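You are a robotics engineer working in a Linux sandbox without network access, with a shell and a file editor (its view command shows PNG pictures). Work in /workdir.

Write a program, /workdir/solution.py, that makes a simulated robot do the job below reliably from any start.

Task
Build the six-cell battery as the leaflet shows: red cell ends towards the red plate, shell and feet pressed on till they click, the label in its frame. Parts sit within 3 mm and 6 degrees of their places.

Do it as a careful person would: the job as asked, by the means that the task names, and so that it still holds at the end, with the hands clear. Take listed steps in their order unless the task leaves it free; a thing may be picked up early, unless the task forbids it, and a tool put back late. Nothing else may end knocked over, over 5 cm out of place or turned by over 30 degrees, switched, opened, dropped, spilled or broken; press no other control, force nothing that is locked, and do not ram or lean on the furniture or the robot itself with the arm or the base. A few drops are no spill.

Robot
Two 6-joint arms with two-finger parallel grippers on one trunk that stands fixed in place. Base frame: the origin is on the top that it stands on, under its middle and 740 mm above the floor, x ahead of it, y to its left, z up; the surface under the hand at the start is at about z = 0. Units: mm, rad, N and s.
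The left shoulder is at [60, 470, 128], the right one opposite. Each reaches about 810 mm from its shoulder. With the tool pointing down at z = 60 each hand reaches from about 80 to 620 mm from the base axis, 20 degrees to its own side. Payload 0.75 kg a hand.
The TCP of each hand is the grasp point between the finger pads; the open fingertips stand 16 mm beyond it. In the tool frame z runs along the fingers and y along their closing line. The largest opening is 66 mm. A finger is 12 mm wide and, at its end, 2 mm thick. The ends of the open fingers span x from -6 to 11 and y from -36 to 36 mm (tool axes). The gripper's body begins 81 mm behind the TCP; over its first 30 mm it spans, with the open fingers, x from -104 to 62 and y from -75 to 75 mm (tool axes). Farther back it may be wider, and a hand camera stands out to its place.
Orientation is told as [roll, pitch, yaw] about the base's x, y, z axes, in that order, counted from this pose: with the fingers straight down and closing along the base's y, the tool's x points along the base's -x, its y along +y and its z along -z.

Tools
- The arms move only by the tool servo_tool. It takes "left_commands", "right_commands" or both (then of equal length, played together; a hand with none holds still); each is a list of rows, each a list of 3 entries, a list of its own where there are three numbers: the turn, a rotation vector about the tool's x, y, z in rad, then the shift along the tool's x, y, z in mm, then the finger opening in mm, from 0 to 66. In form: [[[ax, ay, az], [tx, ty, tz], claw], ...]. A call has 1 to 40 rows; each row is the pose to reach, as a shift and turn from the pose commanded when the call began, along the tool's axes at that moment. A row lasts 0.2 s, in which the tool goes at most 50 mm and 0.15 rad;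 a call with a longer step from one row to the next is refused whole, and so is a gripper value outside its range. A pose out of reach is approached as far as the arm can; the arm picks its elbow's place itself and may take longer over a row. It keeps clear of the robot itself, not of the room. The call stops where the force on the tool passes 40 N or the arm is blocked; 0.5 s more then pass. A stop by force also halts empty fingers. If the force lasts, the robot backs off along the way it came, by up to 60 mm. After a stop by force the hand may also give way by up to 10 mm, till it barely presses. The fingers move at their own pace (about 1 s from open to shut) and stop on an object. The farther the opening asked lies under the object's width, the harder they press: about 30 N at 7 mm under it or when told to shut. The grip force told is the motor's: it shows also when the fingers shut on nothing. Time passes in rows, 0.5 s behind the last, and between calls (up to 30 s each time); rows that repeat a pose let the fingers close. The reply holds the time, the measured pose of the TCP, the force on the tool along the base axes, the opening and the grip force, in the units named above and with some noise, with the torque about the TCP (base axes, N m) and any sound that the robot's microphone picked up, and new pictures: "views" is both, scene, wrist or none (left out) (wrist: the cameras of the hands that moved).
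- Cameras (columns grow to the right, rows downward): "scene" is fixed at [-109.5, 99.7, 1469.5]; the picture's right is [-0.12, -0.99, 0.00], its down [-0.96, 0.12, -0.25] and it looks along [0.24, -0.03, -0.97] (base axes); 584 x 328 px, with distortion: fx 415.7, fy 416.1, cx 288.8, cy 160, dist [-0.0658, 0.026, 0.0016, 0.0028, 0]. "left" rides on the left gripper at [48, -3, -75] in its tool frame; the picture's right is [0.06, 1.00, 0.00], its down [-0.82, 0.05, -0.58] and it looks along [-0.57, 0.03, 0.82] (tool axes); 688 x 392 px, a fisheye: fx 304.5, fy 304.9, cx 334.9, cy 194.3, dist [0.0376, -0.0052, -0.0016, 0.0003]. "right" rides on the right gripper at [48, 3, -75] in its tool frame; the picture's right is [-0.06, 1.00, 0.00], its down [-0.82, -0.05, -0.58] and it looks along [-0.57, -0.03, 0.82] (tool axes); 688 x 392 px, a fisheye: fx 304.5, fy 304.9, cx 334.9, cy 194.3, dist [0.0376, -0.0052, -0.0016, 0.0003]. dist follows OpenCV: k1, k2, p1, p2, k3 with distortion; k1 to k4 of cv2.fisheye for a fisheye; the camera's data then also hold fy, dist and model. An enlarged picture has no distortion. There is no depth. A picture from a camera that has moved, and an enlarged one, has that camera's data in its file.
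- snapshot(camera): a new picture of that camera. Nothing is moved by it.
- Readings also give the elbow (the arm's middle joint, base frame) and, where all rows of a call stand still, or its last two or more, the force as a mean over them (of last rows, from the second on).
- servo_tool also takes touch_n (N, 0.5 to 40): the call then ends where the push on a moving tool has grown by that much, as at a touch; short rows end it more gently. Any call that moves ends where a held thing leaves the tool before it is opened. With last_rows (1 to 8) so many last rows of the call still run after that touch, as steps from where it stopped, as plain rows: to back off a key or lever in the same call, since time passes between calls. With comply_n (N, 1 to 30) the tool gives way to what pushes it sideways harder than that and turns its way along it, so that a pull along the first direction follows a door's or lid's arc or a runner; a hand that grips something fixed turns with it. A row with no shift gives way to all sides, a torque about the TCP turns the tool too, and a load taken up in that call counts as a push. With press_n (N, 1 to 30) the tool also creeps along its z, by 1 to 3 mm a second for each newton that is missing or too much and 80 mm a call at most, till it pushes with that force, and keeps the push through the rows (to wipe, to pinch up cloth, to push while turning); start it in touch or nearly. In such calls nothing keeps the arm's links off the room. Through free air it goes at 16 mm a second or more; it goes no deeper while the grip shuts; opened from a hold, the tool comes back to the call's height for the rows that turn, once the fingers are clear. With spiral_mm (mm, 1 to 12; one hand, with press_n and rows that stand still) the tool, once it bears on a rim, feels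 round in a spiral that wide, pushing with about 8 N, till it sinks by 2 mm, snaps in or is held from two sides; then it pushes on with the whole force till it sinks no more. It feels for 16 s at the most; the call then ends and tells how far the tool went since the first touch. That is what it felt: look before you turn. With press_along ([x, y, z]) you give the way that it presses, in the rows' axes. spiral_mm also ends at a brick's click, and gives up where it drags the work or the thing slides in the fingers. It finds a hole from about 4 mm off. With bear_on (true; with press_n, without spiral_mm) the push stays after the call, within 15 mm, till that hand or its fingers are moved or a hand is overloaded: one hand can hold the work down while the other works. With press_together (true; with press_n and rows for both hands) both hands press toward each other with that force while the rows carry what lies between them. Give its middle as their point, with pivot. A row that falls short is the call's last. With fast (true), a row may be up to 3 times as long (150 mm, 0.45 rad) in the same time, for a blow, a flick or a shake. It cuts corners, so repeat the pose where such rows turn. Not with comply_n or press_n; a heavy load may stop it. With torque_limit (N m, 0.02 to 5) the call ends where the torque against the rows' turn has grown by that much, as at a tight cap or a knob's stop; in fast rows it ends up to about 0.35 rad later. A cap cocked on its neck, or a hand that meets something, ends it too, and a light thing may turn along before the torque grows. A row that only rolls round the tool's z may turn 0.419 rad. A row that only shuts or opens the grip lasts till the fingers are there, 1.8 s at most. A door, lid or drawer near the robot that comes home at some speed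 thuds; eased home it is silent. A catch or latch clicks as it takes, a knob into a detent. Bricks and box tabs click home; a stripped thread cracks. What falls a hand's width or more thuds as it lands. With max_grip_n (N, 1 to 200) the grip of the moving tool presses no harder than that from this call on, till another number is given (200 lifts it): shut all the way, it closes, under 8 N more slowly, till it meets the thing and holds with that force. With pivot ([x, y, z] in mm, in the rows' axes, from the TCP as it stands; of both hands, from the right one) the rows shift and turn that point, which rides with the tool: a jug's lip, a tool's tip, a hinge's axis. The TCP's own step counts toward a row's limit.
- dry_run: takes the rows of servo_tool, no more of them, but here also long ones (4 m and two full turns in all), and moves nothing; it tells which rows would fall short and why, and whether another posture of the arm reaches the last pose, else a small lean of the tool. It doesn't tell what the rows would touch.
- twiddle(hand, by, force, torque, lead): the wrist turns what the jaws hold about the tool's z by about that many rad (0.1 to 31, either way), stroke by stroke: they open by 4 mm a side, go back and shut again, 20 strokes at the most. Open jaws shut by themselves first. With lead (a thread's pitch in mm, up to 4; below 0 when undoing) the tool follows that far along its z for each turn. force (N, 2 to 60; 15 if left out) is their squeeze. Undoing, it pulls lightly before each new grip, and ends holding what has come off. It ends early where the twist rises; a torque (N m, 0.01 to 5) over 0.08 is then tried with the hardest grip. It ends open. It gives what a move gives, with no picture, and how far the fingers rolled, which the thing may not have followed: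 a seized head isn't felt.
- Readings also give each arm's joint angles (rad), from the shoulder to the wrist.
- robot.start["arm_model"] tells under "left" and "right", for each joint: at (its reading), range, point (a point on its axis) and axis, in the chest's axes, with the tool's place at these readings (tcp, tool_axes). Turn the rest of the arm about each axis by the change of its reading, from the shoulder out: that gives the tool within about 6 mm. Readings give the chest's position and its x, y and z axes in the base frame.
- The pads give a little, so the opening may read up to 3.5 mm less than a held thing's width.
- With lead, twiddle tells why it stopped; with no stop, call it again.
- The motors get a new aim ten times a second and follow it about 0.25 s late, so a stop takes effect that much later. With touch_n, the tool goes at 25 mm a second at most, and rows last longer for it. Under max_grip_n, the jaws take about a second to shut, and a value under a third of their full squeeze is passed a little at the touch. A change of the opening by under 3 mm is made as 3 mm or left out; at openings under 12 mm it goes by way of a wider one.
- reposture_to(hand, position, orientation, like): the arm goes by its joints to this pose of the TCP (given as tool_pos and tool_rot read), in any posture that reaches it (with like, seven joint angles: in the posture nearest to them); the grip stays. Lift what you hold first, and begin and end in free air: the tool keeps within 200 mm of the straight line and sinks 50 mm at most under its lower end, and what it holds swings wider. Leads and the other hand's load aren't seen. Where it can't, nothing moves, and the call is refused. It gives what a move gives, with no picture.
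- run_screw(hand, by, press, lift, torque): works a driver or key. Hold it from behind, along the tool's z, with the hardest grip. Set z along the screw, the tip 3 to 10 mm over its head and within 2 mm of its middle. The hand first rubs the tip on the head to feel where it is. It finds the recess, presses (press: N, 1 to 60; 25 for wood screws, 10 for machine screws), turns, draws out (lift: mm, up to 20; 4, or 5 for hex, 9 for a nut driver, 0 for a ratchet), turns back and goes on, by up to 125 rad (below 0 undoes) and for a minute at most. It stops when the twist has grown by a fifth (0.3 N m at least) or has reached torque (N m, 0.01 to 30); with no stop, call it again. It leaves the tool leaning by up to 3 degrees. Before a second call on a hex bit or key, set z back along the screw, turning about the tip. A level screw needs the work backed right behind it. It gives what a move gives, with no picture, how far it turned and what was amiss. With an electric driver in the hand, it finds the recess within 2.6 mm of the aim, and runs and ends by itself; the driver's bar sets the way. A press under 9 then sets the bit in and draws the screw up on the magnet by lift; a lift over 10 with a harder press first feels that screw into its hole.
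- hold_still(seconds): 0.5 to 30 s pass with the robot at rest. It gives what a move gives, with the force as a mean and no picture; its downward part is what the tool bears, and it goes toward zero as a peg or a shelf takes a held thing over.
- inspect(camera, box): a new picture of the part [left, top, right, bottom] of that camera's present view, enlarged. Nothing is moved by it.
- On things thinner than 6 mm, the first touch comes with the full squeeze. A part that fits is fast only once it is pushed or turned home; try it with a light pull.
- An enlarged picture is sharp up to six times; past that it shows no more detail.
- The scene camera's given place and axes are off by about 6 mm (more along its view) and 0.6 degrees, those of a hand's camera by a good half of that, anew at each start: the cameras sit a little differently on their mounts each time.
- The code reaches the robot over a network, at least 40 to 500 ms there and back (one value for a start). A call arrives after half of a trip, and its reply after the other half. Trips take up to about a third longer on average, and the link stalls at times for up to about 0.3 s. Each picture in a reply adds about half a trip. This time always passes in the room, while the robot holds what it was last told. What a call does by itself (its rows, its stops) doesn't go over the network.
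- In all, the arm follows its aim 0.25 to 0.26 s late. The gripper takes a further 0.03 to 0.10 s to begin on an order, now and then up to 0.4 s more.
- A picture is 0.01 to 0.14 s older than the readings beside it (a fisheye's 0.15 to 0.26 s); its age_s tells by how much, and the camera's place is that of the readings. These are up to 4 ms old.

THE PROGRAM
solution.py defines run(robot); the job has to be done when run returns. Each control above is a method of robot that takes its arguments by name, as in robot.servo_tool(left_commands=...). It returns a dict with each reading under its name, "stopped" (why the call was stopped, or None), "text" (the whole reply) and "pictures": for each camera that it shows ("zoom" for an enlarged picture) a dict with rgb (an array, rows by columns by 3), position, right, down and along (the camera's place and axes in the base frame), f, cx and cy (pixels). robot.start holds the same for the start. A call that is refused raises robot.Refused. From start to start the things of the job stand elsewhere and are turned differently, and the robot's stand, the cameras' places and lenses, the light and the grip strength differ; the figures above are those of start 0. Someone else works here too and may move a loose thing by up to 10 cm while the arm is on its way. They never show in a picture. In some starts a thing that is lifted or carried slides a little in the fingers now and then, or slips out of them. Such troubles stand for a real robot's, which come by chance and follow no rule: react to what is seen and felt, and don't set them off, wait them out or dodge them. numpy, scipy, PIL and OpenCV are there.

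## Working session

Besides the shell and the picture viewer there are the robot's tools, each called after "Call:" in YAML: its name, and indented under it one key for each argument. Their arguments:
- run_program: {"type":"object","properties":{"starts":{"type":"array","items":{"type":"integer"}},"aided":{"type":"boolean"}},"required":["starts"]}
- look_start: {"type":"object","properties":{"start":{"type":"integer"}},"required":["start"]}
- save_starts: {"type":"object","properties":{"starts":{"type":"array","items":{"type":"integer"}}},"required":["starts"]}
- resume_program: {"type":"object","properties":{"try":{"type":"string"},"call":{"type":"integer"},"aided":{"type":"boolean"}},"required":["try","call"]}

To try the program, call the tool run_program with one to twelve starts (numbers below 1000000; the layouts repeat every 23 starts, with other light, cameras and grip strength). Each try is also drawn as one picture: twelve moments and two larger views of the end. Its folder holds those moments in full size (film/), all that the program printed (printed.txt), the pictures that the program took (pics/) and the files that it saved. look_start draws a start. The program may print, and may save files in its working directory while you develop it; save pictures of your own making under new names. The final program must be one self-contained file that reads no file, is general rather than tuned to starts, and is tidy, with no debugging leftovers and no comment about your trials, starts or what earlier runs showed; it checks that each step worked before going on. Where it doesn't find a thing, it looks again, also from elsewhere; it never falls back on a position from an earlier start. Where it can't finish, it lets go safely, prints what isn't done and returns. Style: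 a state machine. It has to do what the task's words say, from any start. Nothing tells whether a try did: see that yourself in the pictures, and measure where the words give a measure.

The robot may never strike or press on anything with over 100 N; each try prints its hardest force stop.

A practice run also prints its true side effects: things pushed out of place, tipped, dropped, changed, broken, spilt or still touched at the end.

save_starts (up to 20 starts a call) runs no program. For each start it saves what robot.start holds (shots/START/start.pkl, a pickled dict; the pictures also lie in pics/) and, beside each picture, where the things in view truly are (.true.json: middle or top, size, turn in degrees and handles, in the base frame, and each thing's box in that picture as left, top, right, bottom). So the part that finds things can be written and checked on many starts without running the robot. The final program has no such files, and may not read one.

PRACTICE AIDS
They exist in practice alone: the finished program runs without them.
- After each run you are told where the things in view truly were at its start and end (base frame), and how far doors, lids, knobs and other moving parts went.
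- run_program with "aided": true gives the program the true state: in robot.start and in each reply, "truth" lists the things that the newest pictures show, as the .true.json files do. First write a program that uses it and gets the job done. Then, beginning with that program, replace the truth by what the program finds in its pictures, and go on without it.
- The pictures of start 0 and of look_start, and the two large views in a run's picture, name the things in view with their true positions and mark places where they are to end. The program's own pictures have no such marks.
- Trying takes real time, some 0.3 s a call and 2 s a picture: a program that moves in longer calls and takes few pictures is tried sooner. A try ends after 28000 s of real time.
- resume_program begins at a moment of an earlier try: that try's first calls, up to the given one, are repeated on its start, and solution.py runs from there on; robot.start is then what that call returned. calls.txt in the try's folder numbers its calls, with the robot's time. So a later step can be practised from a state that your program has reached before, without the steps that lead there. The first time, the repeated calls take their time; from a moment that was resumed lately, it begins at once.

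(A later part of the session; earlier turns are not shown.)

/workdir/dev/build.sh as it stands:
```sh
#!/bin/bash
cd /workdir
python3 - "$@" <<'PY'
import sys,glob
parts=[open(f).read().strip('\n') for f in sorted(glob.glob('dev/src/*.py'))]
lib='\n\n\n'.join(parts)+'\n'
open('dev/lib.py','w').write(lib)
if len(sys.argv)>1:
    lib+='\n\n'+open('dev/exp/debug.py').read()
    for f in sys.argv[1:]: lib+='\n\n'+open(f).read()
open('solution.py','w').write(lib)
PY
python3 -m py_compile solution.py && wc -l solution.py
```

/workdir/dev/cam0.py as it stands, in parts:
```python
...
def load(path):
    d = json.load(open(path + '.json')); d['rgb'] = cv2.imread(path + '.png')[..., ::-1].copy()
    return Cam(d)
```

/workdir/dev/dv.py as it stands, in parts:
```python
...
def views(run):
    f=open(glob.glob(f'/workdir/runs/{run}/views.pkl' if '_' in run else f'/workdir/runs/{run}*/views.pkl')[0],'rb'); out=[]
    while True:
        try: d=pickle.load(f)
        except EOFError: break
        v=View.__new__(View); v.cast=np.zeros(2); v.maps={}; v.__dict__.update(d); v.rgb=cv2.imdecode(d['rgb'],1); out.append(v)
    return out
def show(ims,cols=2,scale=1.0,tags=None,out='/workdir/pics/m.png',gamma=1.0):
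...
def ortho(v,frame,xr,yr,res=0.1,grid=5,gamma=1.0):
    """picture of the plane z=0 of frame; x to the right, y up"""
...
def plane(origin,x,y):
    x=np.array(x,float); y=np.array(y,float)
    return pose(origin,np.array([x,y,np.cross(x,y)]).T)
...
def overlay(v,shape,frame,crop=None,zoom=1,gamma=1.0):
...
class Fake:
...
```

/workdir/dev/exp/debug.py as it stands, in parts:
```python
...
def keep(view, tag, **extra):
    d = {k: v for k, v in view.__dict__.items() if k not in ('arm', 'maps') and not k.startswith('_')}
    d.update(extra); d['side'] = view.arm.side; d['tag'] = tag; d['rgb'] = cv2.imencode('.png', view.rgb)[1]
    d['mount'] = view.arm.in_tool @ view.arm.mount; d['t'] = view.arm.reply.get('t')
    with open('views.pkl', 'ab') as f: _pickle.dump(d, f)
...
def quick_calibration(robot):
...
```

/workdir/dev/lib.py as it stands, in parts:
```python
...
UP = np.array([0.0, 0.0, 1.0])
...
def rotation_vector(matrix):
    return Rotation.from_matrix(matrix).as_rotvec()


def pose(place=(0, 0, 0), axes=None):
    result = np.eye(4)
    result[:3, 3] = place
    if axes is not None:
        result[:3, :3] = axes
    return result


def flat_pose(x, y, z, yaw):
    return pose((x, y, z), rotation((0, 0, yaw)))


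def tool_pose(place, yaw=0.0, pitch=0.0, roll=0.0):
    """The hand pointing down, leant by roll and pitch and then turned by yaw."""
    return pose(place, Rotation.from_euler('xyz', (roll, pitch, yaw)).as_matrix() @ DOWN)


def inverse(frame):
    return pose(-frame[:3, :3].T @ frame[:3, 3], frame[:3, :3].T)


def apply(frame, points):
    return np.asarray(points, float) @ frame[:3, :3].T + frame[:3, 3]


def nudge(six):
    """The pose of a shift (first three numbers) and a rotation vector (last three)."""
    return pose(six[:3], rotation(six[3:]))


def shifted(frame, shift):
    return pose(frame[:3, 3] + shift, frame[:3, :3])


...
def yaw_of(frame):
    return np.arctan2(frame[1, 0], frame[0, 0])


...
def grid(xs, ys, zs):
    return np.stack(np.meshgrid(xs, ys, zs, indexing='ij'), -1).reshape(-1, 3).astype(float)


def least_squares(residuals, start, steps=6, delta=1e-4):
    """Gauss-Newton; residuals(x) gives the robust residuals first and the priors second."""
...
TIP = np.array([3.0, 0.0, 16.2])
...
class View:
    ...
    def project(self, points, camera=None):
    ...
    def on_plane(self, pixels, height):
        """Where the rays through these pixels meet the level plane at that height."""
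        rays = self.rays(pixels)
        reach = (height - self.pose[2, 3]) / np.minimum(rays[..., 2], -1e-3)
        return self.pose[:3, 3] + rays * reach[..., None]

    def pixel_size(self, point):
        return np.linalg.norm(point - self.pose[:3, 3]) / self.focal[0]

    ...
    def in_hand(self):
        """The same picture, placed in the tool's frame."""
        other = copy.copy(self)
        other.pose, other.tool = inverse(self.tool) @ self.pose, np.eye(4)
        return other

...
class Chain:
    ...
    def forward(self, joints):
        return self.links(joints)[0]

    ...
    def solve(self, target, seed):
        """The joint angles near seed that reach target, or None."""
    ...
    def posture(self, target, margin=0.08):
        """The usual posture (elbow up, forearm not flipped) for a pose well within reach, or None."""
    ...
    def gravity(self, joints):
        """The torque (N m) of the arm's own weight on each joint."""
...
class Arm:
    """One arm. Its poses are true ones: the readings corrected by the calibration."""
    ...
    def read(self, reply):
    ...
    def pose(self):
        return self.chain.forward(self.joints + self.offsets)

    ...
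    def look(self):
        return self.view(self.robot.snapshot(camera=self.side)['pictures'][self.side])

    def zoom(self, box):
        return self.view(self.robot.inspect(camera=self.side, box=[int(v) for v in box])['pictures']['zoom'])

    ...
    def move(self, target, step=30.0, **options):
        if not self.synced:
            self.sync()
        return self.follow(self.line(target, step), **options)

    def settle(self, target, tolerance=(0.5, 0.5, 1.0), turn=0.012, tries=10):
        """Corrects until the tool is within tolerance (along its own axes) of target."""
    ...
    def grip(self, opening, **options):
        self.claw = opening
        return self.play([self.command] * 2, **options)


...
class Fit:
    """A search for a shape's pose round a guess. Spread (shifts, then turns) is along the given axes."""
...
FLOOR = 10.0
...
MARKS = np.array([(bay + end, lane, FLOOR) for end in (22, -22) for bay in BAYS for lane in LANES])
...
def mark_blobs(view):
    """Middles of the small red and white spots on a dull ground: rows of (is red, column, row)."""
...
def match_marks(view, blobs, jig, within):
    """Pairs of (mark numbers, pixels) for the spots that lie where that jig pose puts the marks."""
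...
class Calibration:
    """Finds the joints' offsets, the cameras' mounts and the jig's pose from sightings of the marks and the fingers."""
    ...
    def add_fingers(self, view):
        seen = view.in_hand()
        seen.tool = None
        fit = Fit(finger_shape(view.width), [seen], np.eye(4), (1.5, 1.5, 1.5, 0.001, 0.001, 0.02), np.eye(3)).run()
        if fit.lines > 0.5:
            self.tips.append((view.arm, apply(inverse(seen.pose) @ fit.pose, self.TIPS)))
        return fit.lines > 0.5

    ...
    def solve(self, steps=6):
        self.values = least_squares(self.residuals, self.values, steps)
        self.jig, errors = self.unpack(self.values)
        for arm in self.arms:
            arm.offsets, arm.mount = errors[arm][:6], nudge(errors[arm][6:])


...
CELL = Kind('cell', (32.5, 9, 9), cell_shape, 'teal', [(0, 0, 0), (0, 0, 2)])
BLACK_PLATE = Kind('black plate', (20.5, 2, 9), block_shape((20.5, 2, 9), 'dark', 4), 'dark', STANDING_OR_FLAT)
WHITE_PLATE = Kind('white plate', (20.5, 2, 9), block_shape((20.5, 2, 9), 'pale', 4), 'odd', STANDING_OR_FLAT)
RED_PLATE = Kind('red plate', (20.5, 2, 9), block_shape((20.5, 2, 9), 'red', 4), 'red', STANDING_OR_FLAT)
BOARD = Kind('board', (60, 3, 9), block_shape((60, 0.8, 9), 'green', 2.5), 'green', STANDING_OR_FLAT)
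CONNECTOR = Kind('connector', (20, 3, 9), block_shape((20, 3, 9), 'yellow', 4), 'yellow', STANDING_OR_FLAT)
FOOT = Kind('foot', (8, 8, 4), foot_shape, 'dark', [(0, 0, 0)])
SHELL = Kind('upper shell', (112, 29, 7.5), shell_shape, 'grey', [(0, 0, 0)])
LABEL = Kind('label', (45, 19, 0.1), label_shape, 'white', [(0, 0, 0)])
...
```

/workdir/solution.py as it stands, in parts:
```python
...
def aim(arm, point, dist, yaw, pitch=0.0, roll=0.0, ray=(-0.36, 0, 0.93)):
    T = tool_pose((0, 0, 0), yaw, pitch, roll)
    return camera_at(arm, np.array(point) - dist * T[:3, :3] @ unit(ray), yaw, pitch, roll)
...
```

```bash
cd /workdir/dev
cat > exp/e5.py <<'EOF'
def true_parts(robot):
    T = {(t['name'], tuple(t['centre'])): t for t in robot.start['truth']}
    return list(T.values())
def zoom_at(arm, points, margin=8):
    v = arm.lens; v.pose = arm.pose @ arm.in_tool @ arm.mount
    u = v.project(points); c = (u.max(0) + u.min(0)) / 2
    h = min(max((u.max(0) - u.min(0)).max() / 2 + margin / v.pixel_size(points.mean(0)), 58), 195)
    c = np.clip(c, h, np.array([688, 391]) - h)
    return arm.zoom([*(c - h), *(c + h)])
def corners(kind, P): return apply(P, grid((-1, 1), (-1, 1), (-1, 1)) * kind.half)
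def six(T): return np.r_[T[:3, 3], np.degrees(rotation_vector(T[:3, :3]))]
def holding(tip, flip): return pose((0, 0, tip)) @ tool_pose((0, 0, 0), flip * np.pi) @ pose(-TIP)
def descend(a, T, step=4):
    while True:
        gap = (a.pose - T)[2, 3]
        S = shifted(T, UP * max(gap - step, 0)); bias = a.bias.copy()
        a.move(S, step=2); e = (a.pose - S)[:3, 3]
        print('    down', round(max(gap - step, 0), 1), e, a.force)
        if e[2] > 2.8: a.bias = bias; return (a.pose - T)[2, 3]
        if gap <= step: return e[2]
def run(robot):
    (L, R), cal = quick_calibration(robot)
    for a in (L, R):
        a.move(tool_pose((250, a.sign * 280, 150), 0, .3))
        for claw in (22, 66):
            a.grip(claw); robot.hold_still(seconds=0.5); cal.add_fingers(a.zoom((215, 75, 455, 235)))
        a.move(tool_pose((280, a.sign * 400, 230)))
    cal.solve()
    things = {(t['name'], tuple(t['centre'])): t for t in robot.start['truth'] + robot.snapshot(camera='scene')['truth']}.values()
    slots = {'black': [-105], 'white': [35, -35], 'red': [105]}
    a = L
    for t in sorted([t for t in things if 'plate' in t['name']], key=lambda t: t['name']):
        c = t['name'].split()[0]; kind = dict(black=BLACK_PLATE, white=WHITE_PLATE, red=RED_PLATE)[c]; X = slots[c].pop()
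        P = flat_pose(*t['centre'], np.radians(t['yaw'] + 90))
        G = holding(1.5, 0); goal = cal.jig @ flat_pose(X, -4, 19, np.pi / 2)
        if a.chain.posture(goal @ G) is None: continue
        a.move(shifted(P @ G, (0, 0, 70)))
        v = zoom_at(a, corners(kind, P), 15); f = Fit(kind.shape, [v], P, (4, 4, 3, .02, .02, .05)).run(); keep(v, 'high', kind=kind.name, fit=f.pose)
        print(c, 'high', round(f.score, 2), six(inverse(P) @ f.pose)); P = f.pose
        P = flat_pose(*P[:3, 3], yaw_of(P))
        a.move(shifted(P @ G, (0, 0, 20)))
        v = zoom_at(a, corners(kind, P)); f = Fit(kind.shape, [v], P, (1, 1, 1.5, .01, .01, .02)).run(); keep(v, 'low', kind=kind.name, fit=f.pose)
        print('  low', round(f.score, 2), six(inverse(P) @ f.pose)); P = flat_pose(*f.pose[:3, 3], yaw_of(f.pose))
        a.grip(14); a.move(P @ G, step=5); a.settle(P @ G, (.7, .7, .7)); before = a.pose
        r = a.grip(0); print('  shut', a.width, r['left_grasp_force'], six(inverse(before) @ a.pose))
        H = inverse(a.pose) @ P
        a.move(shifted(P @ G, (0, 0, 15)), step=5); a.move(shifted(P @ G, (0, 0, 40)))
        v = zoom_at(a, corners(kind, a.pose @ H)); f = Fit(kind.shape, [v.in_hand()], H, (1, .5, 1, .03, .03, .01), H[:3, :3]).run(); keep(v, 'hand', kind=kind.name, fit=v.tool @ f.pose)
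        print('  hand', round(f.score, 2), six(inverse(H) @ f.pose), a.width, six(inverse(G) @ inverse(f.pose)) * 0 + six(G @ f.pose)); H = f.pose
        T = goal @ inverse(H)
        a.move(shifted(T, (0, 0, 40))); a.move(shifted(T, (0, 0, 20)))
        v = a.look(); keep(v, 'jig', jig=cal.jig); n, px = match_marks(v, mark_blobs(v), cal.jig, 4)
        print('  marks', len(n), (apply(inverse(cal.jig), v.on_plane(px, FLOOR)) - MARKS[n]).mean(0) if len(n) else '')
        a.move(shifted(T, (0, 0, 14)), step=3); ok = a.settle(shifted(T, (0, 0, 14)), (.35, .4, 1))
        keep(zoom_at(a, corners(kind, a.pose @ H), 15), 'above', kind=kind.name, fit=a.pose @ H, jig=cal.jig)
        gap = descend(a, T); print('  gap', ok, round(gap, 1))
        keep(zoom_at(a, corners(kind, a.pose @ H), 15), 'in', kind=kind.name, fit=a.pose @ H, jig=cal.jig)
        a.grip(14); a.move(shifted(T, (0, 0, 25)), step=5); a.grip(66)
        v = zoom_at(a, corners(kind, goal), 15); f = Fit(kind.shape, [v], goal, (1, 1, 2, .03, .03, .03)).run(); keep(v, 'done', kind=kind.name, fit=f.pose, jig=cal.jig)
        print('  done', round(f.score, 2), six(inverse(goal) @ f.pose))
        a.move(shifted(T, (0, 0, 70)))
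    a.move(tool_pose((280, 400, 230)))
EOF
./build.sh dev/exp/e5.py
```

```text
1002 solution.py
```

Call:
run_program:
  starts: [11]
  aided: true

```text
start 11: the program ran to its end; ended at 235 s after 170 calls; force stops 0; side effects: none; picture: runs/017_start11/film.png
truly, at the start (base frame, mm): round cell middle [200.0, 518.0, 14.0], turned -74.0 degrees; round cell middle [459.0, 421.0, 9.0], turned -135.0 degrees; round cell middle [252.0, 568.0, 9.0], turned 54.0 degrees; round cell middle [104.0, 114.0, 9.0], turned -110.0 degrees; round cell middle [379.0, 136.0, 9.0], turned 92.0 degrees; round cell middle [100.0, 292.0, 9.0], turned 68.0 degrees; black contact plate middle [377.0, 365.0, 15.0], turned -90.0 degrees; white contact plate middle [377.0, 465.0, 15.0], turned -90.0 degrees; white contact plate middle [377.0, 315.0, 15.0], turned -90.0 degrees; red contact plate middle [377.0, 415.0, 15.0], turned -90.0 degrees; green protection board middle [167.0, 98.0, 9.0], turned -99.0 degrees; yellow connector middle [280.0, -202.0, 15.0], turned -156.0 degrees; rating label middle [474.0, 110.0, 75.0], turned -92.0 degrees; upper shell middle [362.0, -157.0, 16.0], turned -108.0 degrees; rubber foot middle [475.0, -69.0, 4.0], turned 150.0 degrees; rubber foot middle [134.0, -132.0, 4.0], turned 143.0 degrees
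truly, at the end (base frame, mm): round cell middle [219.0, 523.0, 13.0], turned -74.0 degrees; round cell middle [459.0, 421.0, 9.0], turned -135.0 degrees; round cell middle [252.0, 568.0, 9.0], turned 54.0 degrees; round cell middle [104.0, 114.0, 9.0], turned -110.0 degrees; round cell middle [379.0, 136.0, 9.0], turned 92.0 degrees; round cell middle [100.0, 292.0, 9.0], turned 68.0 degrees; black contact plate middle [270.0, 205.0, 19.0], turned -90.0 degrees; white contact plate middle [270.0, 134.0, 19.0], turned -90.0 degrees; white contact plate middle [270.0, 64.0, 19.0], turned -90.0 degrees; red contact plate middle [270.0, -6.0, 19.0], turned -90.0 degrees; green protection board middle [167.0, 98.0, 9.0], turned -99.0 degrees; yellow connector middle [280.0, -202.0, 15.0], turned -156.0 degrees; rating label middle [474.0, 110.0, 75.0], turned -92.0 degrees; upper shell middle [362.0, -157.0, 16.0], turned -108.0 degrees; rubber foot middle [475.0, -69.0, 4.0], turned 150.0 degrees; rubber foot middle [134.0, -132.0, 4.0], turned 143.0 degrees
jig [274.91  99.71   0.  ] -89.90089763235059 n 15 med 0.19692117986007673 rms 0.30287318157496446
black high 1.07 [ 1.49 -0.6   1.19  0.15 -1.11  0.27]
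  low 1.09 [ 0.06  0.15  0.52  0.09 -0.03 -0.03]
  shut 2.9 33.1 [ 0.   -0.5  -0.2   0.12  0.01  0.  ]
  hand 1.1 [-0.09 -0.4  -0.23  0.57 -1.36  0.03] 2.9 [-0.31  0.05  0.24  0.69 -1.22 -0.02]
  marks 12 [-0.02  0.76  0.  ]
    down 10.2 [-0.43  0.42  0.77] [ 2.2 -1.5  1.1]
    down 7.0 [ 0.78 -0.27  0.87] [ 1.5 -1.7  1.5]
    down 3.9 [0.2  0.62 0.17] [ 0.   1.  -1.1]
    down 0.0 [0.51 0.12 1.68] [-2.7  2.7  0.7]
    down 0 [0.3  0.22 1.73] [-0.9  1.5  1.5]
  gap True 1.7
  done 0.79 [-1.56  1.22  2.88  0.36 -1.88  0.05]
red high 1.05 [ 1.72 -0.51 -0.94  0.05 -0.51  0.28]
  low 0.86 [ 0.02 -0.15  0.7   0.05  0.08  0.02]
  shut 2.9 33.3 [-0.2  -0.2  -0.2  -0.    0.06 -0.06]
  hand 0.84 [ 0.02  0.14 -0.13  0.38 -0.3   0.16] 2.9 [-0.04  0.09  0.06  0.37 -0.46 -0.  ]
  marks 12 [-0.31 -0.29 -0.  ]
    down 10.6 [-0.71  0.96 -0.6 ] [-2.7  6.7 -1.4]
    down 6.0 [-0.51  0.17 -0.72] [-1.7  2.8 -0.7]
    down 1.3 [-0.81  0.17 -0.41] [-1.9  4.2  0. ]
    down 0 [ 0.3  -1.04  0.05] [ 2.1 -5.5  1.7]
  gap True 0.1
  done 1.09 [-0.26 -1.43  1.63 -0.2  -2.08  0.03]
white high 1.01 [ 1.48 -0.38 -0.11  0.   -0.15  0.27]
  low 0.94 [-0.16 -0.31  0.71  0.03 -0.26  0.01]
  shut 2.9 32.7 [0. 0. 0. 0. 0. 0.]
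  hand 0.78 [-0.13  0.24 -0.26  0.08  0.63 -0.03] 2.9 [-0.02 -0.06 -0.38  0.14  0.62 -0.03]
  marks 12 [ 0.28 -0.3  -0.  ]
    down 9.7 [-0.1  -0.25 -1.26] [-1.2  0.1  0.1]
    down 4.5 [-0.09  0.15 -1.13] [0.5 0.1 0.9]
    down 0 [ 0.42 -0.56  1.73] [-1.1  0.6  2.2]
  gap True 1.7
  done 0.93 [ 0.53 -0.81 -0.51  0.36  0.88 -0.06]
white high 0.98 [ 3.98 -0.56  2.61  0.01 -0.15  0.25]
  low 0.82 [-0.19  0.03  0.38  0.23 -0.04 -0.  ]
  shut 2.9 32.9 [ 0.2  -0.3  -0.    0.11  0.01 -0.11]
  hand 0.66 [-2.89 -0.38 -0.78  1.46 -1.73 -0.  ] 2.9 [-2.32  0.09 -0.72  1.35 -1.82 -0.02]
  marks 10 [ 0.76 -0.5  -0.  ]
    down 9.9 [-0.19  0.07 -0.3 ] [-2.1  2.7 -0.5]
    down 5.6 [-0.39 -0.13 -0.82] [-0.9  0.9 -1.8]
    down 0.8 [-0.28 -0.73  0.78] [ 1.3 -0.9  3.4]
    down 0 [-0.58 -0.74  0.76] [0.5 1.2 3. ]
  gap True 0.8
  done 0.98 [-0.13 -0.82  1.51  0.41 -3.54 -0.08]
```

```bash
cd /workdir/dev; cat > t12.py <<'EOF'
from dv import *
V=[v for v in views(sys.argv[1]) if hasattr(v,'fit')]
K={k.name:k for k in (CELL,BLACK_PLATE,WHITE_PLATE,RED_PLATE,BOARD,CONNECTOR,FOOT,SHELL,LABEL)}
I=eval(sys.argv[2]); sc=float(sys.argv[3]) if len(sys.argv)>3 else .45; cols=int(sys.argv[4]) if len(sys.argv)>4 else 4
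show([overlay(V[i],K[V[i].kind].shape,V[i].fit,gamma=.7) for i in I],cols,sc,['%d %s'%(i,V[i].tag) for i in I])
EOF
python3 t12.py 017 "[1,2,3,5,7,8,9,11,19,20,21,23]"
```

```text
(no output)
```

View /workdir/pics/m.png

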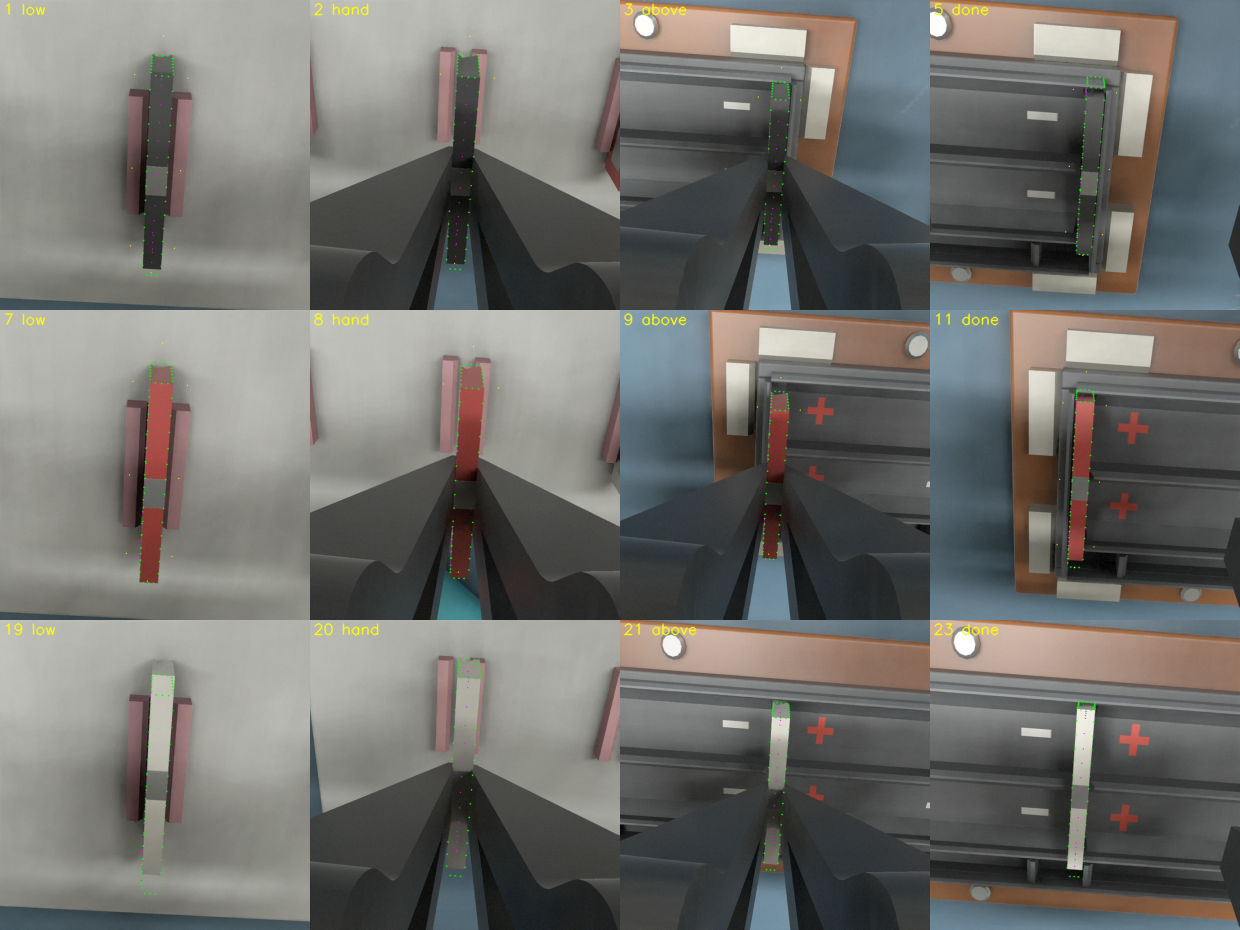

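```bash
cd /workdir/dev; cat > t13.py <<'EOF'
from dv import *
V=[v for v in views('017') if hasattr(v,'fit')]
ims=[]
for i,X in ((11,105),(17,-35),(23,35),(5,-105)):
    v=V[i]
    ims.append(ortho(v,v.jig@plane((X,0,28),(0,1,0),(-1,0,0)),(-32,28),(-7,7),0.05,5,.7))
show(ims,1,1)
EOF
python3 t13.py
```

```text
(no output)
```

View /workdir/pics/m.png

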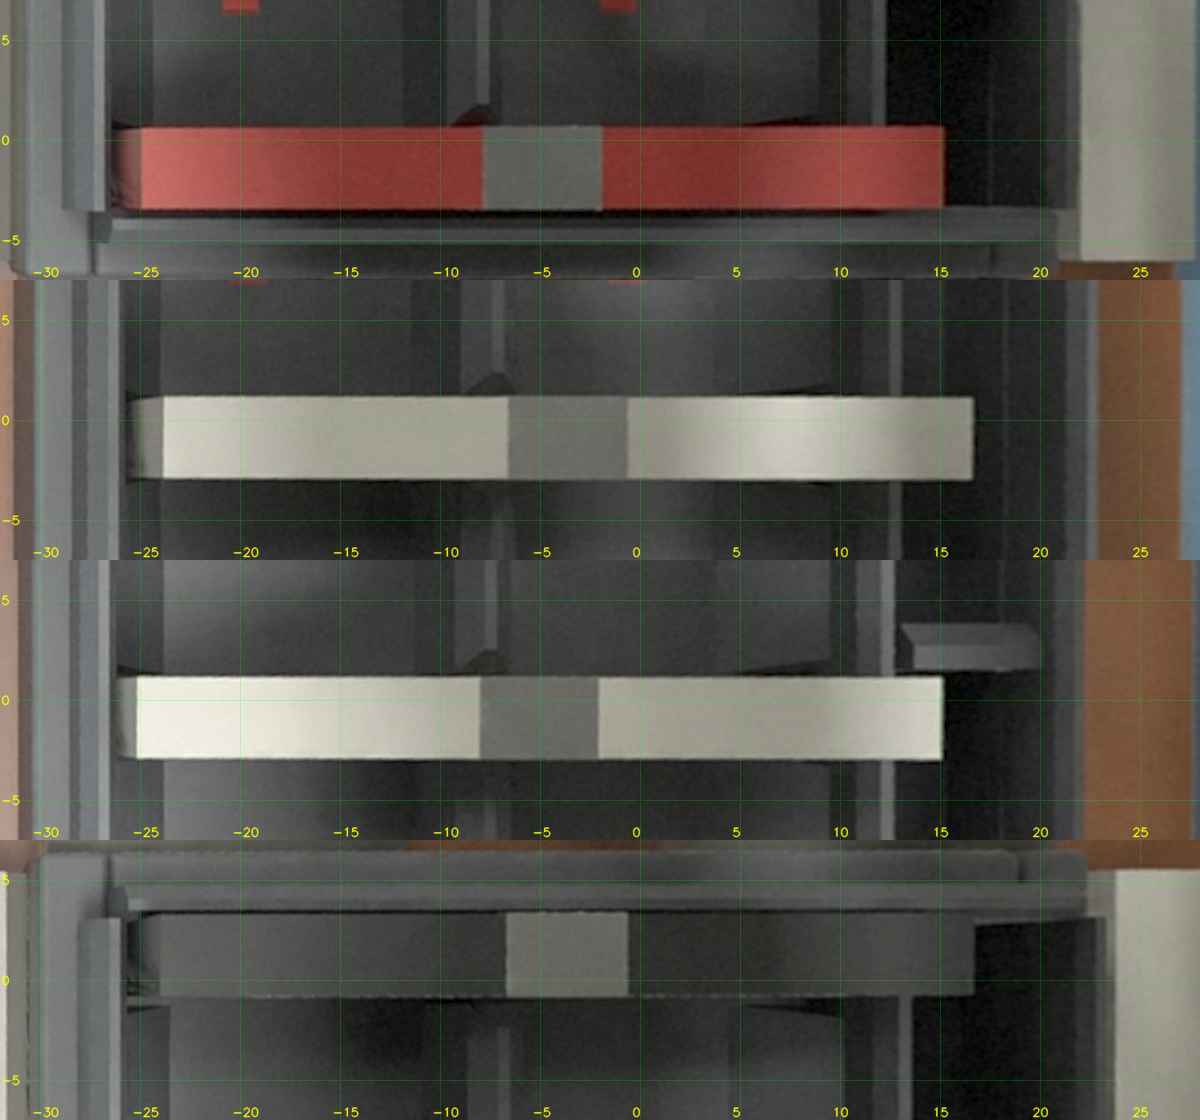

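```bash
cd /workdir/dev; cat > exp/e6.py <<'EOF'
def run(robot):
    (L, R), cal = quick_calibration(robot)
    for v in allviews: keep(v, 'cal', jig=cal.jig)
    rng = np.random.default_rng(2)
    for a in (L, R):
        a.move(tool_pose((250, a.sign * 280, 150), 0, .3))
        for claw in (22, 66):
            a.grip(claw); robot.hold_still(seconds=0.5); keep(a.zoom((215, 75, 455, 235)), 'fingers')
        n = 0
        while n < 14:
            T = cal.jig @ tool_pose((rng.uniform(-105, 105), rng.uniform(-15, 22), rng.uniform(55, 75)), rng.choice([0, np.pi / 2, np.pi, np.pi / 2]))
            if a.chain.posture(T) is None: continue
            n += 1
            a.move(shifted(a.pose, (0, 0, 120 - a.pose[2, 3]))); a.move(shifted(T, (0, 0, 120 - T[2, 3]))); a.move(T, step=10)
            keep(a.look(), 'low', jig=cal.jig, command=a.command)
        a.move(shifted(a.pose, (0, 0, 150 - a.pose[2, 3])))
        a.move(tool_pose((280, a.sign * 400, 230)))
EOF
./build.sh dev/exp/e6.py
```

```text
957 solution.py
```

Call:
run_program:
  starts: [11,13]
  aided: true

```text
start 11: the program crashed; ended at 202 s after 119 calls; force stops 0; side effects: none; picture: runs/018_start11/film.png
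truly, at the start (base frame, mm): round cell middle [200.0, 518.0, 14.0], turned -74.0 degrees; round cell middle [459.0, 421.0, 9.0], turned -135.0 degrees; round cell middle [252.0, 568.0, 9.0], turned 54.0 degrees; round cell middle [104.0, 114.0, 9.0], turned -110.0 degrees; round cell middle [379.0, 136.0, 9.0], turned 92.0 degrees; round cell middle [100.0, 292.0, 9.0], turned 68.0 degrees; black contact plate middle [377.0, 365.0, 15.0], turned -90.0 degrees; white contact plate middle [377.0, 465.0, 15.0], turned -90.0 degrees; white contact plate middle [377.0, 315.0, 15.0], turned -90.0 degrees; red contact plate middle [377.0, 415.0, 15.0], turned -90.0 degrees; green protection board middle [167.0, 98.0, 9.0], turned -99.0 degrees; yellow connector middle [280.0, -202.0, 15.0], turned -156.0 degrees; rating label middle [474.0, 110.0, 75.0], turned -92.0 degrees; upper shell middle [362.0, -157.0, 16.0], turned -108.0 degrees; rubber foot middle [475.0, -69.0, 4.0], turned 150.0 degrees; rubber foot middle [134.0, -132.0, 4.0], turned 143.0 degrees
truly, at the end (base frame, mm): round cell middle [200.0, 518.0, 14.0], turned -74.0 degrees; round cell middle [459.0, 421.0, 9.0], turned -135.0 degrees; round cell middle [252.0, 568.0, 9.0], turned 54.0 degrees; round cell middle [104.0, 114.0, 9.0], turned -110.0 degrees; round cell middle [379.0, 136.0, 9.0], turned 92.0 degrees; round cell middle [100.0, 292.0, 9.0], turned 68.0 degrees; black contact plate middle [377.0, 365.0, 15.0], turned -90.0 degrees; white contact plate middle [377.0, 465.0, 15.0], turned -90.0 degrees; white contact plate middle [377.0, 315.0, 15.0], turned -90.0 degrees; red contact plate middle [377.0, 415.0, 15.0], turned -90.0 degrees; green protection board middle [167.0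, 98.0, 9.0], turned -99.0 degrees; yellow connector middle [280.0, -202.0, 15.0], turned -156.0 degrees; rating label middle [474.0, 110.0, 75.0], turned -92.0 degrees; upper shell middle [362.0, -157.0, 16.0], turned -108.0 degrees; rubber foot middle [475.0, -69.0, 4.0], turned 150.0 degrees; rubber foot middle [134.0, -132.0, 4.0], turned 143.0 degrees
jig [276.38 100.72   0.  ] -89.6885060609277 n 15 med 0.1917200657173268 rms 0.3210748793019182
Traceback (most recent call last):
  File "solution.py", line 954, in run
    a.move(shifted(a.pose, (0, 0, 120 - a.pose[2, 3]))); a.move(shifted(T, (0, 0, 120 - T[2, 3]))); a.move(T, step=10)
                                                         ~~~~~~^^^^^^^^^^^^^^^^^^^^^^^^^^^^^^^^^^^
  File "solution.py", line 488, in move
    return self.follow(self.line(target, step), **options)
                       ~~~~~~~~~^^^^^^^^^^^^^^
  File "solution.py", line 469, in line
    raise Trouble('a pose is out of reach of the %s arm' % self.side)
<run_path>.Trouble: a pose is out of reach of the right arm

start 13: the program crashed; ended at 255 s after 122 calls; force stops 0; side effects: none; picture: runs/018_start13/film.png
truly, at the start (base frame, mm): round cell middle [223.0, 544.0, 9.0], turned -157.0 degrees; round cell middle [29.0, 166.0, 9.0], turned -144.0 degrees; round cell middle [381.0, 56.0, 9.0], turned -52.0 degrees; round cell middle [191.0, 37.0, 9.0], turned 69.0 degrees; round cell middle [117.0, 222.0, 9.0], turned 40.0 degrees; round cell middle [31.0, 273.0, 9.0], turned 83.0 degrees; black contact plate middle [398.0, 352.0, 15.0], turned -89.0 degrees; white contact plate middle [396.0, 452.0, 15.0], turned -89.0 degrees; white contact plate middle [400.0, 302.0, 15.0], turned -89.0 degrees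; red contact plate middle [397.0, 402.0, 15.0], turned -89.0 degrees; green protection board middle [246.0, -235.0, 15.0], turned 179.0 degrees; yellow connector middle [126.0, -59.0, 9.0], turned -40.0 degrees; rating label middle [477.0, 73.0, 75.0], turned -78.0 degrees; upper shell middle [450.0, -286.0, 15.0], turned -148.0 degrees; rubber foot middle [387.0, 140.0, 4.0], turned 97.0 degrees; rubber foot middle [269.0, -107.0, 10.0], turned 173.0 degrees
truly, at the end (base frame, mm): round cell middle [223.0, 544.0, 9.0], turned -157.0 degrees; round cell middle [29.0, 166.0, 9.0], turned -144.0 degrees; round cell middle [381.0, 56.0, 9.0], turned -52.0 degrees; round cell middle [191.0, 37.0, 9.0], turned 69.0 degrees; round cell middle [117.0, 222.0, 9.0], turned 40.0 degrees; round cell middle [31.0, 273.0, 9.0], turned 83.0 degrees; black contact plate middle [398.0, 352.0, 15.0], turned -89.0 degrees; white contact plate middle [396.0, 452.0, 15.0], turned -89.0 degrees; white contact plate middle [400.0, 302.0, 15.0], turned -89.0 degrees; red contact plate middle [397.0, 402.0, 15.0], turned -89.0 degrees; green protection board middle [246.0, -235.0, 15.0], turned 179.0 degrees; yellow connector middle [126.0, -59.0, 9.0], turned -40.0 degrees; rating label middle [477.0, 73.0, 75.0], turned -78.0 degrees; upper shell middle [450.0, -286.0, 15.0], turned -148.0 degrees; rubber foot middle [387.0, 140.0, 4.0], turned 97.0 degrees; rubber foot middle [269.0, -107.0, 10.0], turned 173.0 degrees
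jig [274.65 100.34   0.  ] -90.01498207276066 n 16 med 0.1387481236778676 rms 0.22804998774539584
Traceback (most recent call last):
  File "solution.py", line 954, in run
    a.move(shifted(a.pose, (0, 0, 120 - a.pose[2, 3]))); a.move(shifted(T, (0, 0, 120 - T[2, 3]))); a.move(T, step=10)
    ~~~~~~^^^^^^^^^^^^^^^^^^^^^^^^^^^^^^^^^^^^^^^^^^^^^
  File "solution.py", line 488, in move
    return self.follow(self.line(target, step), **options)
                       ~~~~~~~~~^^^^^^^^^^^^^^
  File "solution.py", line 469, in line
    raise Trouble('a pose is out of reach of the %s arm' % self.side)
<run_path>.Trouble: a pose is out of reach of the right arm
```

```bash
cd /workdir/dev; cat > t14.py <<'EOF'
from dv import *
s=int(sys.argv[1]); V=views(f'018_start{s}'); F=Fake(s); arms={k:Arm(F,k) for k in ('left','right')}
J0=V[0].jig; S=[]
for v in V:
    if v.tag=='fingers': continue
    n,px=match_marks(v,mark_blobs(v),v.jig,4)
    if len(n)>=4: S.append((v,n,px))
def fit(S,extra,show=False):
    m=extra[0]
    sp=np.r_[Calibration.SPREAD,extra[1]]; N=len(sp)
    def cam(v,e):
        a=arms[v.side]; return m(a,v,e[:6],e[12:])@a.in_tool@nudge(e[6:12])
    def res(x):
        J=J0@flat_pose(x[0],x[1],0,x[2]/100); M=apply(J,MARKS); E={'left':x[3:3+N]*sp,'right':x[3+N:]*sp}
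        return np.concatenate([v.project(M[n],cam(v,E[v.side]))-px for v,n,px in S]).ravel()/.4,np.r_[x[:3]/50,x[3:]]
    x=least_squares(res,np.zeros(3+2*N),7); r=res(x)[0].reshape(-1,2)*.4; k=0; out=[]
    for v,n,px in S:
        q=r[k:k+len(n)]; k+=len(n); out.append((v.tag,v.side,np.median(q,0)*(v.pose[2,3]-10)/305,np.median(abs(q-np.median(q,0)))))
    low=np.array([o[2] for o in out if o[0]=='low']); cal=np.array([o[2] for o in out if o[0]=='cal'])
    print(' med %.3f low rms'%np.median(abs(r)),low.std(0),'max',abs(low).max(0),'cal',cal.std(0),'jig',(J0@flat_pose(x[0],x[1],0,x[2]/100))[:2,3],'\n   ',(x[3:3+N]*sp)[[0,1,2,3,4,5]]*1000,(x[3:3+N]*sp)[6:9],(x[3:3+N]*sp)[9:]*1000)
    if show:
        for o in out: print(o[0],o[1],o[2],round(o[3],2))
print('plain'); fit(S,(lambda a,v,o,e:a.chain.forward(v.joints+o),[]))
print('gravity'); fit(S,(lambda a,v,o,e:a.chain.forward(v.joints+o+e*a.chain.gravity(v.joints)),[.01,.005,.005,.05,.05,.05]))
print('scale'); fit(S,(lambda a,v,o,e:a.chain.forward(v.joints+o+e*(v.joints-a.chain.home)),[.01]*6))
print('ecc'); fit(S,(lambda a,v,o,e:a.chain.forward(v.joints+o+e[:6]*np.sin(v.joints)+e[6:]*np.cos(v.joints)),[.01]*12))
print('base'); fit(S,(lambda a,v,o,e:nudge(e)@a.chain.forward(v.joints+o),[3,3,3,.005,.005,.005]))
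print('wrist'); fit(S,(lambda a,v,o,e:a.chain.forward(np.r_[(v.joints+o)[:5],0])@nudge(e)@inverse(a.chain.forward(np.r_[(v.joints+o)[:5],0]))@a.chain.forward(v.joints+o),[2,2,2,.01,.01,.01]))
EOF
export OMP_NUM_THREADS=1; python3 t14.py 11 > /tmp/a & python3 t14.py 13 > /tmp/b; wait; cat /tmp/a /tmp/b
```

```text
plain
 med 0.231 low rms [0.13 0.17] max [0.32 0.36] cal [0.17 0.19] jig [276.11 100.74] 
    [ -3.39   6.55 -12.88   4.46  12.16  71.61] [0.33 1.03 0.66] [-0.64  4.25  2.04]
gravity
 med 0.209 low rms [0.12 0.13] max [0.28 0.26] cal [0.14 0.13] jig [275.6  100.93] 
    [ -3.53  -1.   -17.51   5.95   9.54  70.28] [ 0.21 -0.08  1.86] [-2.73  5.2   2.75  0.    0.09  2.31  6.    1.93  4.47]
scale
 med 0.180 low rms [0.1  0.11] max [0.22 0.21] cal [0.12 0.11] jig [274.64  98.49] 
    [  8.18  14.48 -11.32   6.07   7.62  74.07] [ 0.44  1.77 -0.38] [ -0.72   4.04   1.83 -12.34  -7.4   -1.39  -3.51   4.15  -0.91]
ecc
 med 0.175 low rms [0.1  0.11] max [0.22 0.2 ] cal [0.11 0.1 ] jig [274.8   99.33] 
    [ 2.05  8.23 -8.33  1.19 11.49 73.94] [0.51 1.5  0.02] [-0.59  3.54  1.47 -7.58 -6.94 -1.09 -5.31 -5.17 -0.84  8.83  0.55  2.75  4.68 -3.14  0.98]
base
 med 0.211 low rms [0.1  0.12] max [0.22 0.23] cal [0.16 0.14] jig [276.49 100.64] 
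    [ -4.58  11.56 -15.46   4.9   14.31  70.7 ] [ 0.27  1.51 -0.05] [  -0.58    4.71    2.39  142.13 -475.29 1918.33   -8.82    1.73    0.02]
wrist
 med 0.223 low rms [0.14 0.18] max [0.34 0.43] cal [0.18 0.12] jig [277.64 101.34] 
    [ -6.04   7.26 -13.54   2.56  11.46  67.94] [0.26 1.02 0.62] [ -0.82   4.52   2.29  99.21 257.93 -81.94   3.17   0.22  -4.25]
plain
 med 0.195 low rms [0.12 0.27] max [0.25 0.92] cal [0.09 0.1 ] jig [275.15 100.05] 
    [-8.27  4.69 -6.56 23.28  4.7  14.8 ] [1.72 0.57 4.66] [-3.41  3.89  2.15]
gravity
 med 0.174 low rms [0.09 0.25] max [0.2  0.89] cal [0.05 0.13] jig [275.18  99.86] 
    [ -8.2    7.17 -18.14  23.74  -1.1   13.64] [1.57 0.83 3.78] [ -4.95   5.04   3.01  -0.    -0.31   3.61  -7.9   -8.53 -29.69]
scale
 med 0.162 low rms [0.08 0.22] max [0.18 0.84] cal [0.06 0.1 ] jig [274.83 100.12] 
    [-3.54  3.4  -1.29 23.17 -0.74 15.83] [1.64 0.31 5.15] [-3.67  4.17  2.36 -4.34 -5.49 -5.32 -2.29 -3.59 -0.15]
ecc
 med 0.164 low rms [0.07 0.22] max [0.15 0.84] cal [0.06 0.09] jig [274.83 100.22] 
    [-1.02  0.79 -2.28 27.48  4.36 16.46] [1.66 0.19 5.32] [-3.6   3.91  2.16 -7.99 -5.65  0.95 -3.87 -4.44 -0.78  0.26  1.32  5.87 -4.45  3.68 -0.23]
base
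 med 0.187 low rms [0.1  0.26] max [0.2  0.91] cal [0.09 0.1 ] jig [274.74 100.42] 
    [-7.48 11.36 -8.15 23.17  4.97 14.82] [1.63 0.78 4.47] [  -3.13    4.31    2.47   29.92  182.   2335.89   -6.19   -1.49    0.45]
wrist
 med 0.190 low rms [0.1  0.27] max [0.24 0.91] cal [0.09 0.08] jig [274.01 100.19] 
    [-7.26  6.38 -8.7  22.83  7.86 14.1 ] [1.59 1.89 3.36] [  -1.88    4.24    2.44  857.71 -689.21 1664.43   -1.23   -3.79   -0.88]
```

```bash
cd /workdir/dev; python3 -c "
from dv import *
V=views('011')
I=[33,34,23,25,29,31]
show([V[i].rgb for i in I],3,0.62,I,gamma=.8)
"; ls /workdir/pics /workdir/runs
```

```text
/workdir/pics:
m.png
m2.png

/workdir/runs:
002_start5
004_start5
005_start5
006_start10
007_start0
007_start11
008_start0
009_start0
010_start5
011_start5
012_start0
012_start1
012_start2
012_start3
013_start0
013_start1
013_start10
013_start11
013_start12
013_start13
013_start17
013_start20
013_start21
013_start6
013_start7
013_start8
014_start0
015_start0
015_start1
015_start2
016_start0
017_start11
018_start11
018_start13
```

View /workdir/pics/m.png

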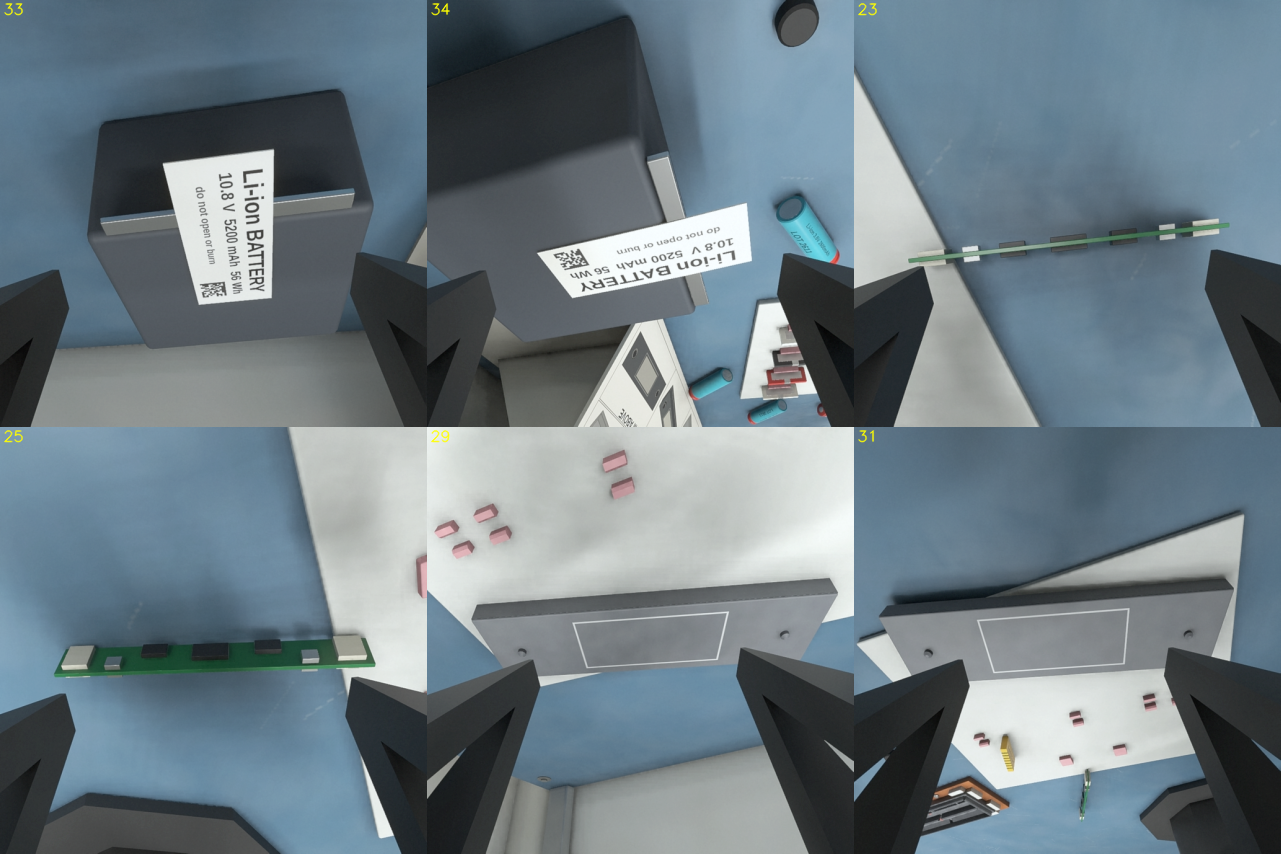

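```bash
cd /workdir/dev; python3 - <<'EOF'
src=open('exp/e5.py').read()
open('exp/common.py','w').write(src[:src.index('def run')])
EOF
cat > exp/e7.py <<'EOF'
def side_pose(P, p, depth, flip):
    z = np.array([np.cos(p), 0, -np.sin(p)]); y = flip * np.array([np.sin(p), 0, np.cos(p)])
    return P @ pose((-45 + depth, 0, 0), np.array([np.cross(y, z), y, z]).T) @ pose(-TIP)
def run(robot):
    (L, R), cal = quick_calibration(robot)
    t = [t for t in robot.start['truth'] if 'label' in t['name']][0]
    P = flat_pose(*t['centre'], np.radians(t['yaw'] + 90)); a = L
    for y, yaw in ((330, 0), (430, 0)):
        a.move(tool_pose((400, y, 230), yaw, -.5)); keep(a.zoom((190, 0, 500, 310)), 'leaflet')
    a.move(tool_pose(apply(P, (-20, 0, 80)), yaw_of(P)))
    v = zoom_at(a, corners(LABEL, P)); f = Fit(LABEL.shape, [v], P, (4, 4, 3, .02, .02, .05)).run(); keep(v, 'high', kind='label', fit=f.pose)
    print('high', round(f.score, 2), six(inverse(P) @ f.pose)); P = flat_pose(*f.pose[:3, 3], yaw_of(f.pose))
    p = np.radians(20); flip = 1
    R.move(tool_pose((400, -60, 150), 1.57, 0.0, 0))
    R.move(aim(R, apply(P, (-20, 0, 10)), 230, -1.57, .45))
    def both(tag):
        keep(zoom_at(a, corners(LABEL, a.pose @ H), 15), tag); keep(zoom_at(R, corners(LABEL, a.pose @ H), 25), tag + ' R')
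    G = side_pose(P, p, 12, flip); H = inverse(G) @ P
    print(a.chain.posture(G), a.chain.posture(side_pose(P, p, 12, -1)))
    a.move(shifted(G, (-40, 0, 70))); a.move(shifted(G, (-30, 0, 5))); a.settle(shifted(G, (-30, 0, 5)))
    v = zoom_at(a, corners(LABEL, P)); f = Fit(LABEL.shape, [v], P, (3, 3, 3, .01, .01, .01)).run(); keep(v, 'near', kind='label', fit=f.pose)
    print('near', round(f.score, 2), six(inverse(P) @ f.pose)); P = flat_pose(*f.pose[:3, 3], yaw_of(f.pose)); G = side_pose(P, p, 12, flip)
    a.grip(24); a.move(G, step=5); a.settle(G); both('open')
    r = a.grip(0); print(a.width, r['left_grasp_force'], a.force); both('shut')
    for d in ((0, 0, 8), (-5, 0, 20), (-15, 0, 40), (-30, 0, 70)):
        r = a.move(shifted(G, d), step=3); print(a.width, a.force, r['stopped'], [t for t in robot.snapshot(camera='left')['truth'] if 'label' in t['name']]); both(str(d))
EOF
./build.sh dev/exp/common.py dev/exp/e7.py
python3 - <<'EOF'
import sys; sys.path.insert(0,'/workdir'); sys.path.insert(0,'/workdir/dev')
from dv import *
import solution as S
F=Fake(11); L=S.Arm(F,'left'); R=S.Arm(F,'right'); P=flat_pose(474,110,75,-.03)
for fl in (1,-1):
    G=S.side_pose(P,.35,12,fl); print([L.chain.posture(shifted(G,d)) for d in ((0,0,0),(-40,0,70))])
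print(R.chain.posture(S.aim(R,apply(P,(-20,0,10)),230,-1.57,.45)),R.chain.posture(S.aim(R,apply(P,(-20,0,10)),230,1.57,-.45)),S.aim(R,apply(P,(-20,0,10)),230,1.57,-.45),R.chain.posture(tool_pose((400,-60,150),1.57)))
print([L.chain.posture(tool_pose((400,y,230),0,-.5)) for y in (330,430)],L.chain.posture(tool_pose(apply(P,(-20,0,80)))),L.chain.limits)
EOF
```

```text
988 solution.py
[array([ 1.11,  0.48,  1.9 , -1.67,  0.98,  0.75]), array([ 1.2 ,  0.29,  1.93, -1.51,  1.05,  0.55])]
[array([ 1.1 ,  0.47,  1.93, -1.69,  0.98, -2.37]), array([ 1.19,  0.27,  1.95, -1.52,  1.04, -2.58])]
None None [[ -0.    -1.     0.   453.94]
 [ -0.9    0.     0.43  18.38]
 [ -0.43   0.    -0.9  195.37]
 [  0.     0.     0.     1.  ]] [ 0.88  0.67  0.82 -0.    1.65 -0.69]
[array([ 0.52, -0.25,  1.92, -0.28,  1.05,  0.61]), array([ 0.16, -0.36,  2.02, -0.09,  1.  ,  0.19])] [0.74 0.68 0.79 0.   1.67 0.74] [[-3.05  3.05]
 [-1.82  1.22]
 [ 0.03  3.11]
 [-3.05  3.05]
 [-1.83  2.2 ]
 [-3.05  3.05]]
```

```bash
cd /workdir/dev; python3 - <<'EOF'
s=open('exp/e7.py').read()
s=s.replace("""    R.move(tool_pose((400, -60, 150), 1.57, 0.0, 0))
    R.move(aim(R, apply(P, (-20, 0, 10)), 230, -1.57, .45))
""","""    R.move(tool_pose((440, -50, 110), 1.57, -.35, 0))
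""")
open('exp/e7.py','w').write(s)
EOF
./build.sh dev/exp/common.py dev/exp/e7.py
```

```text
987 solution.py
```

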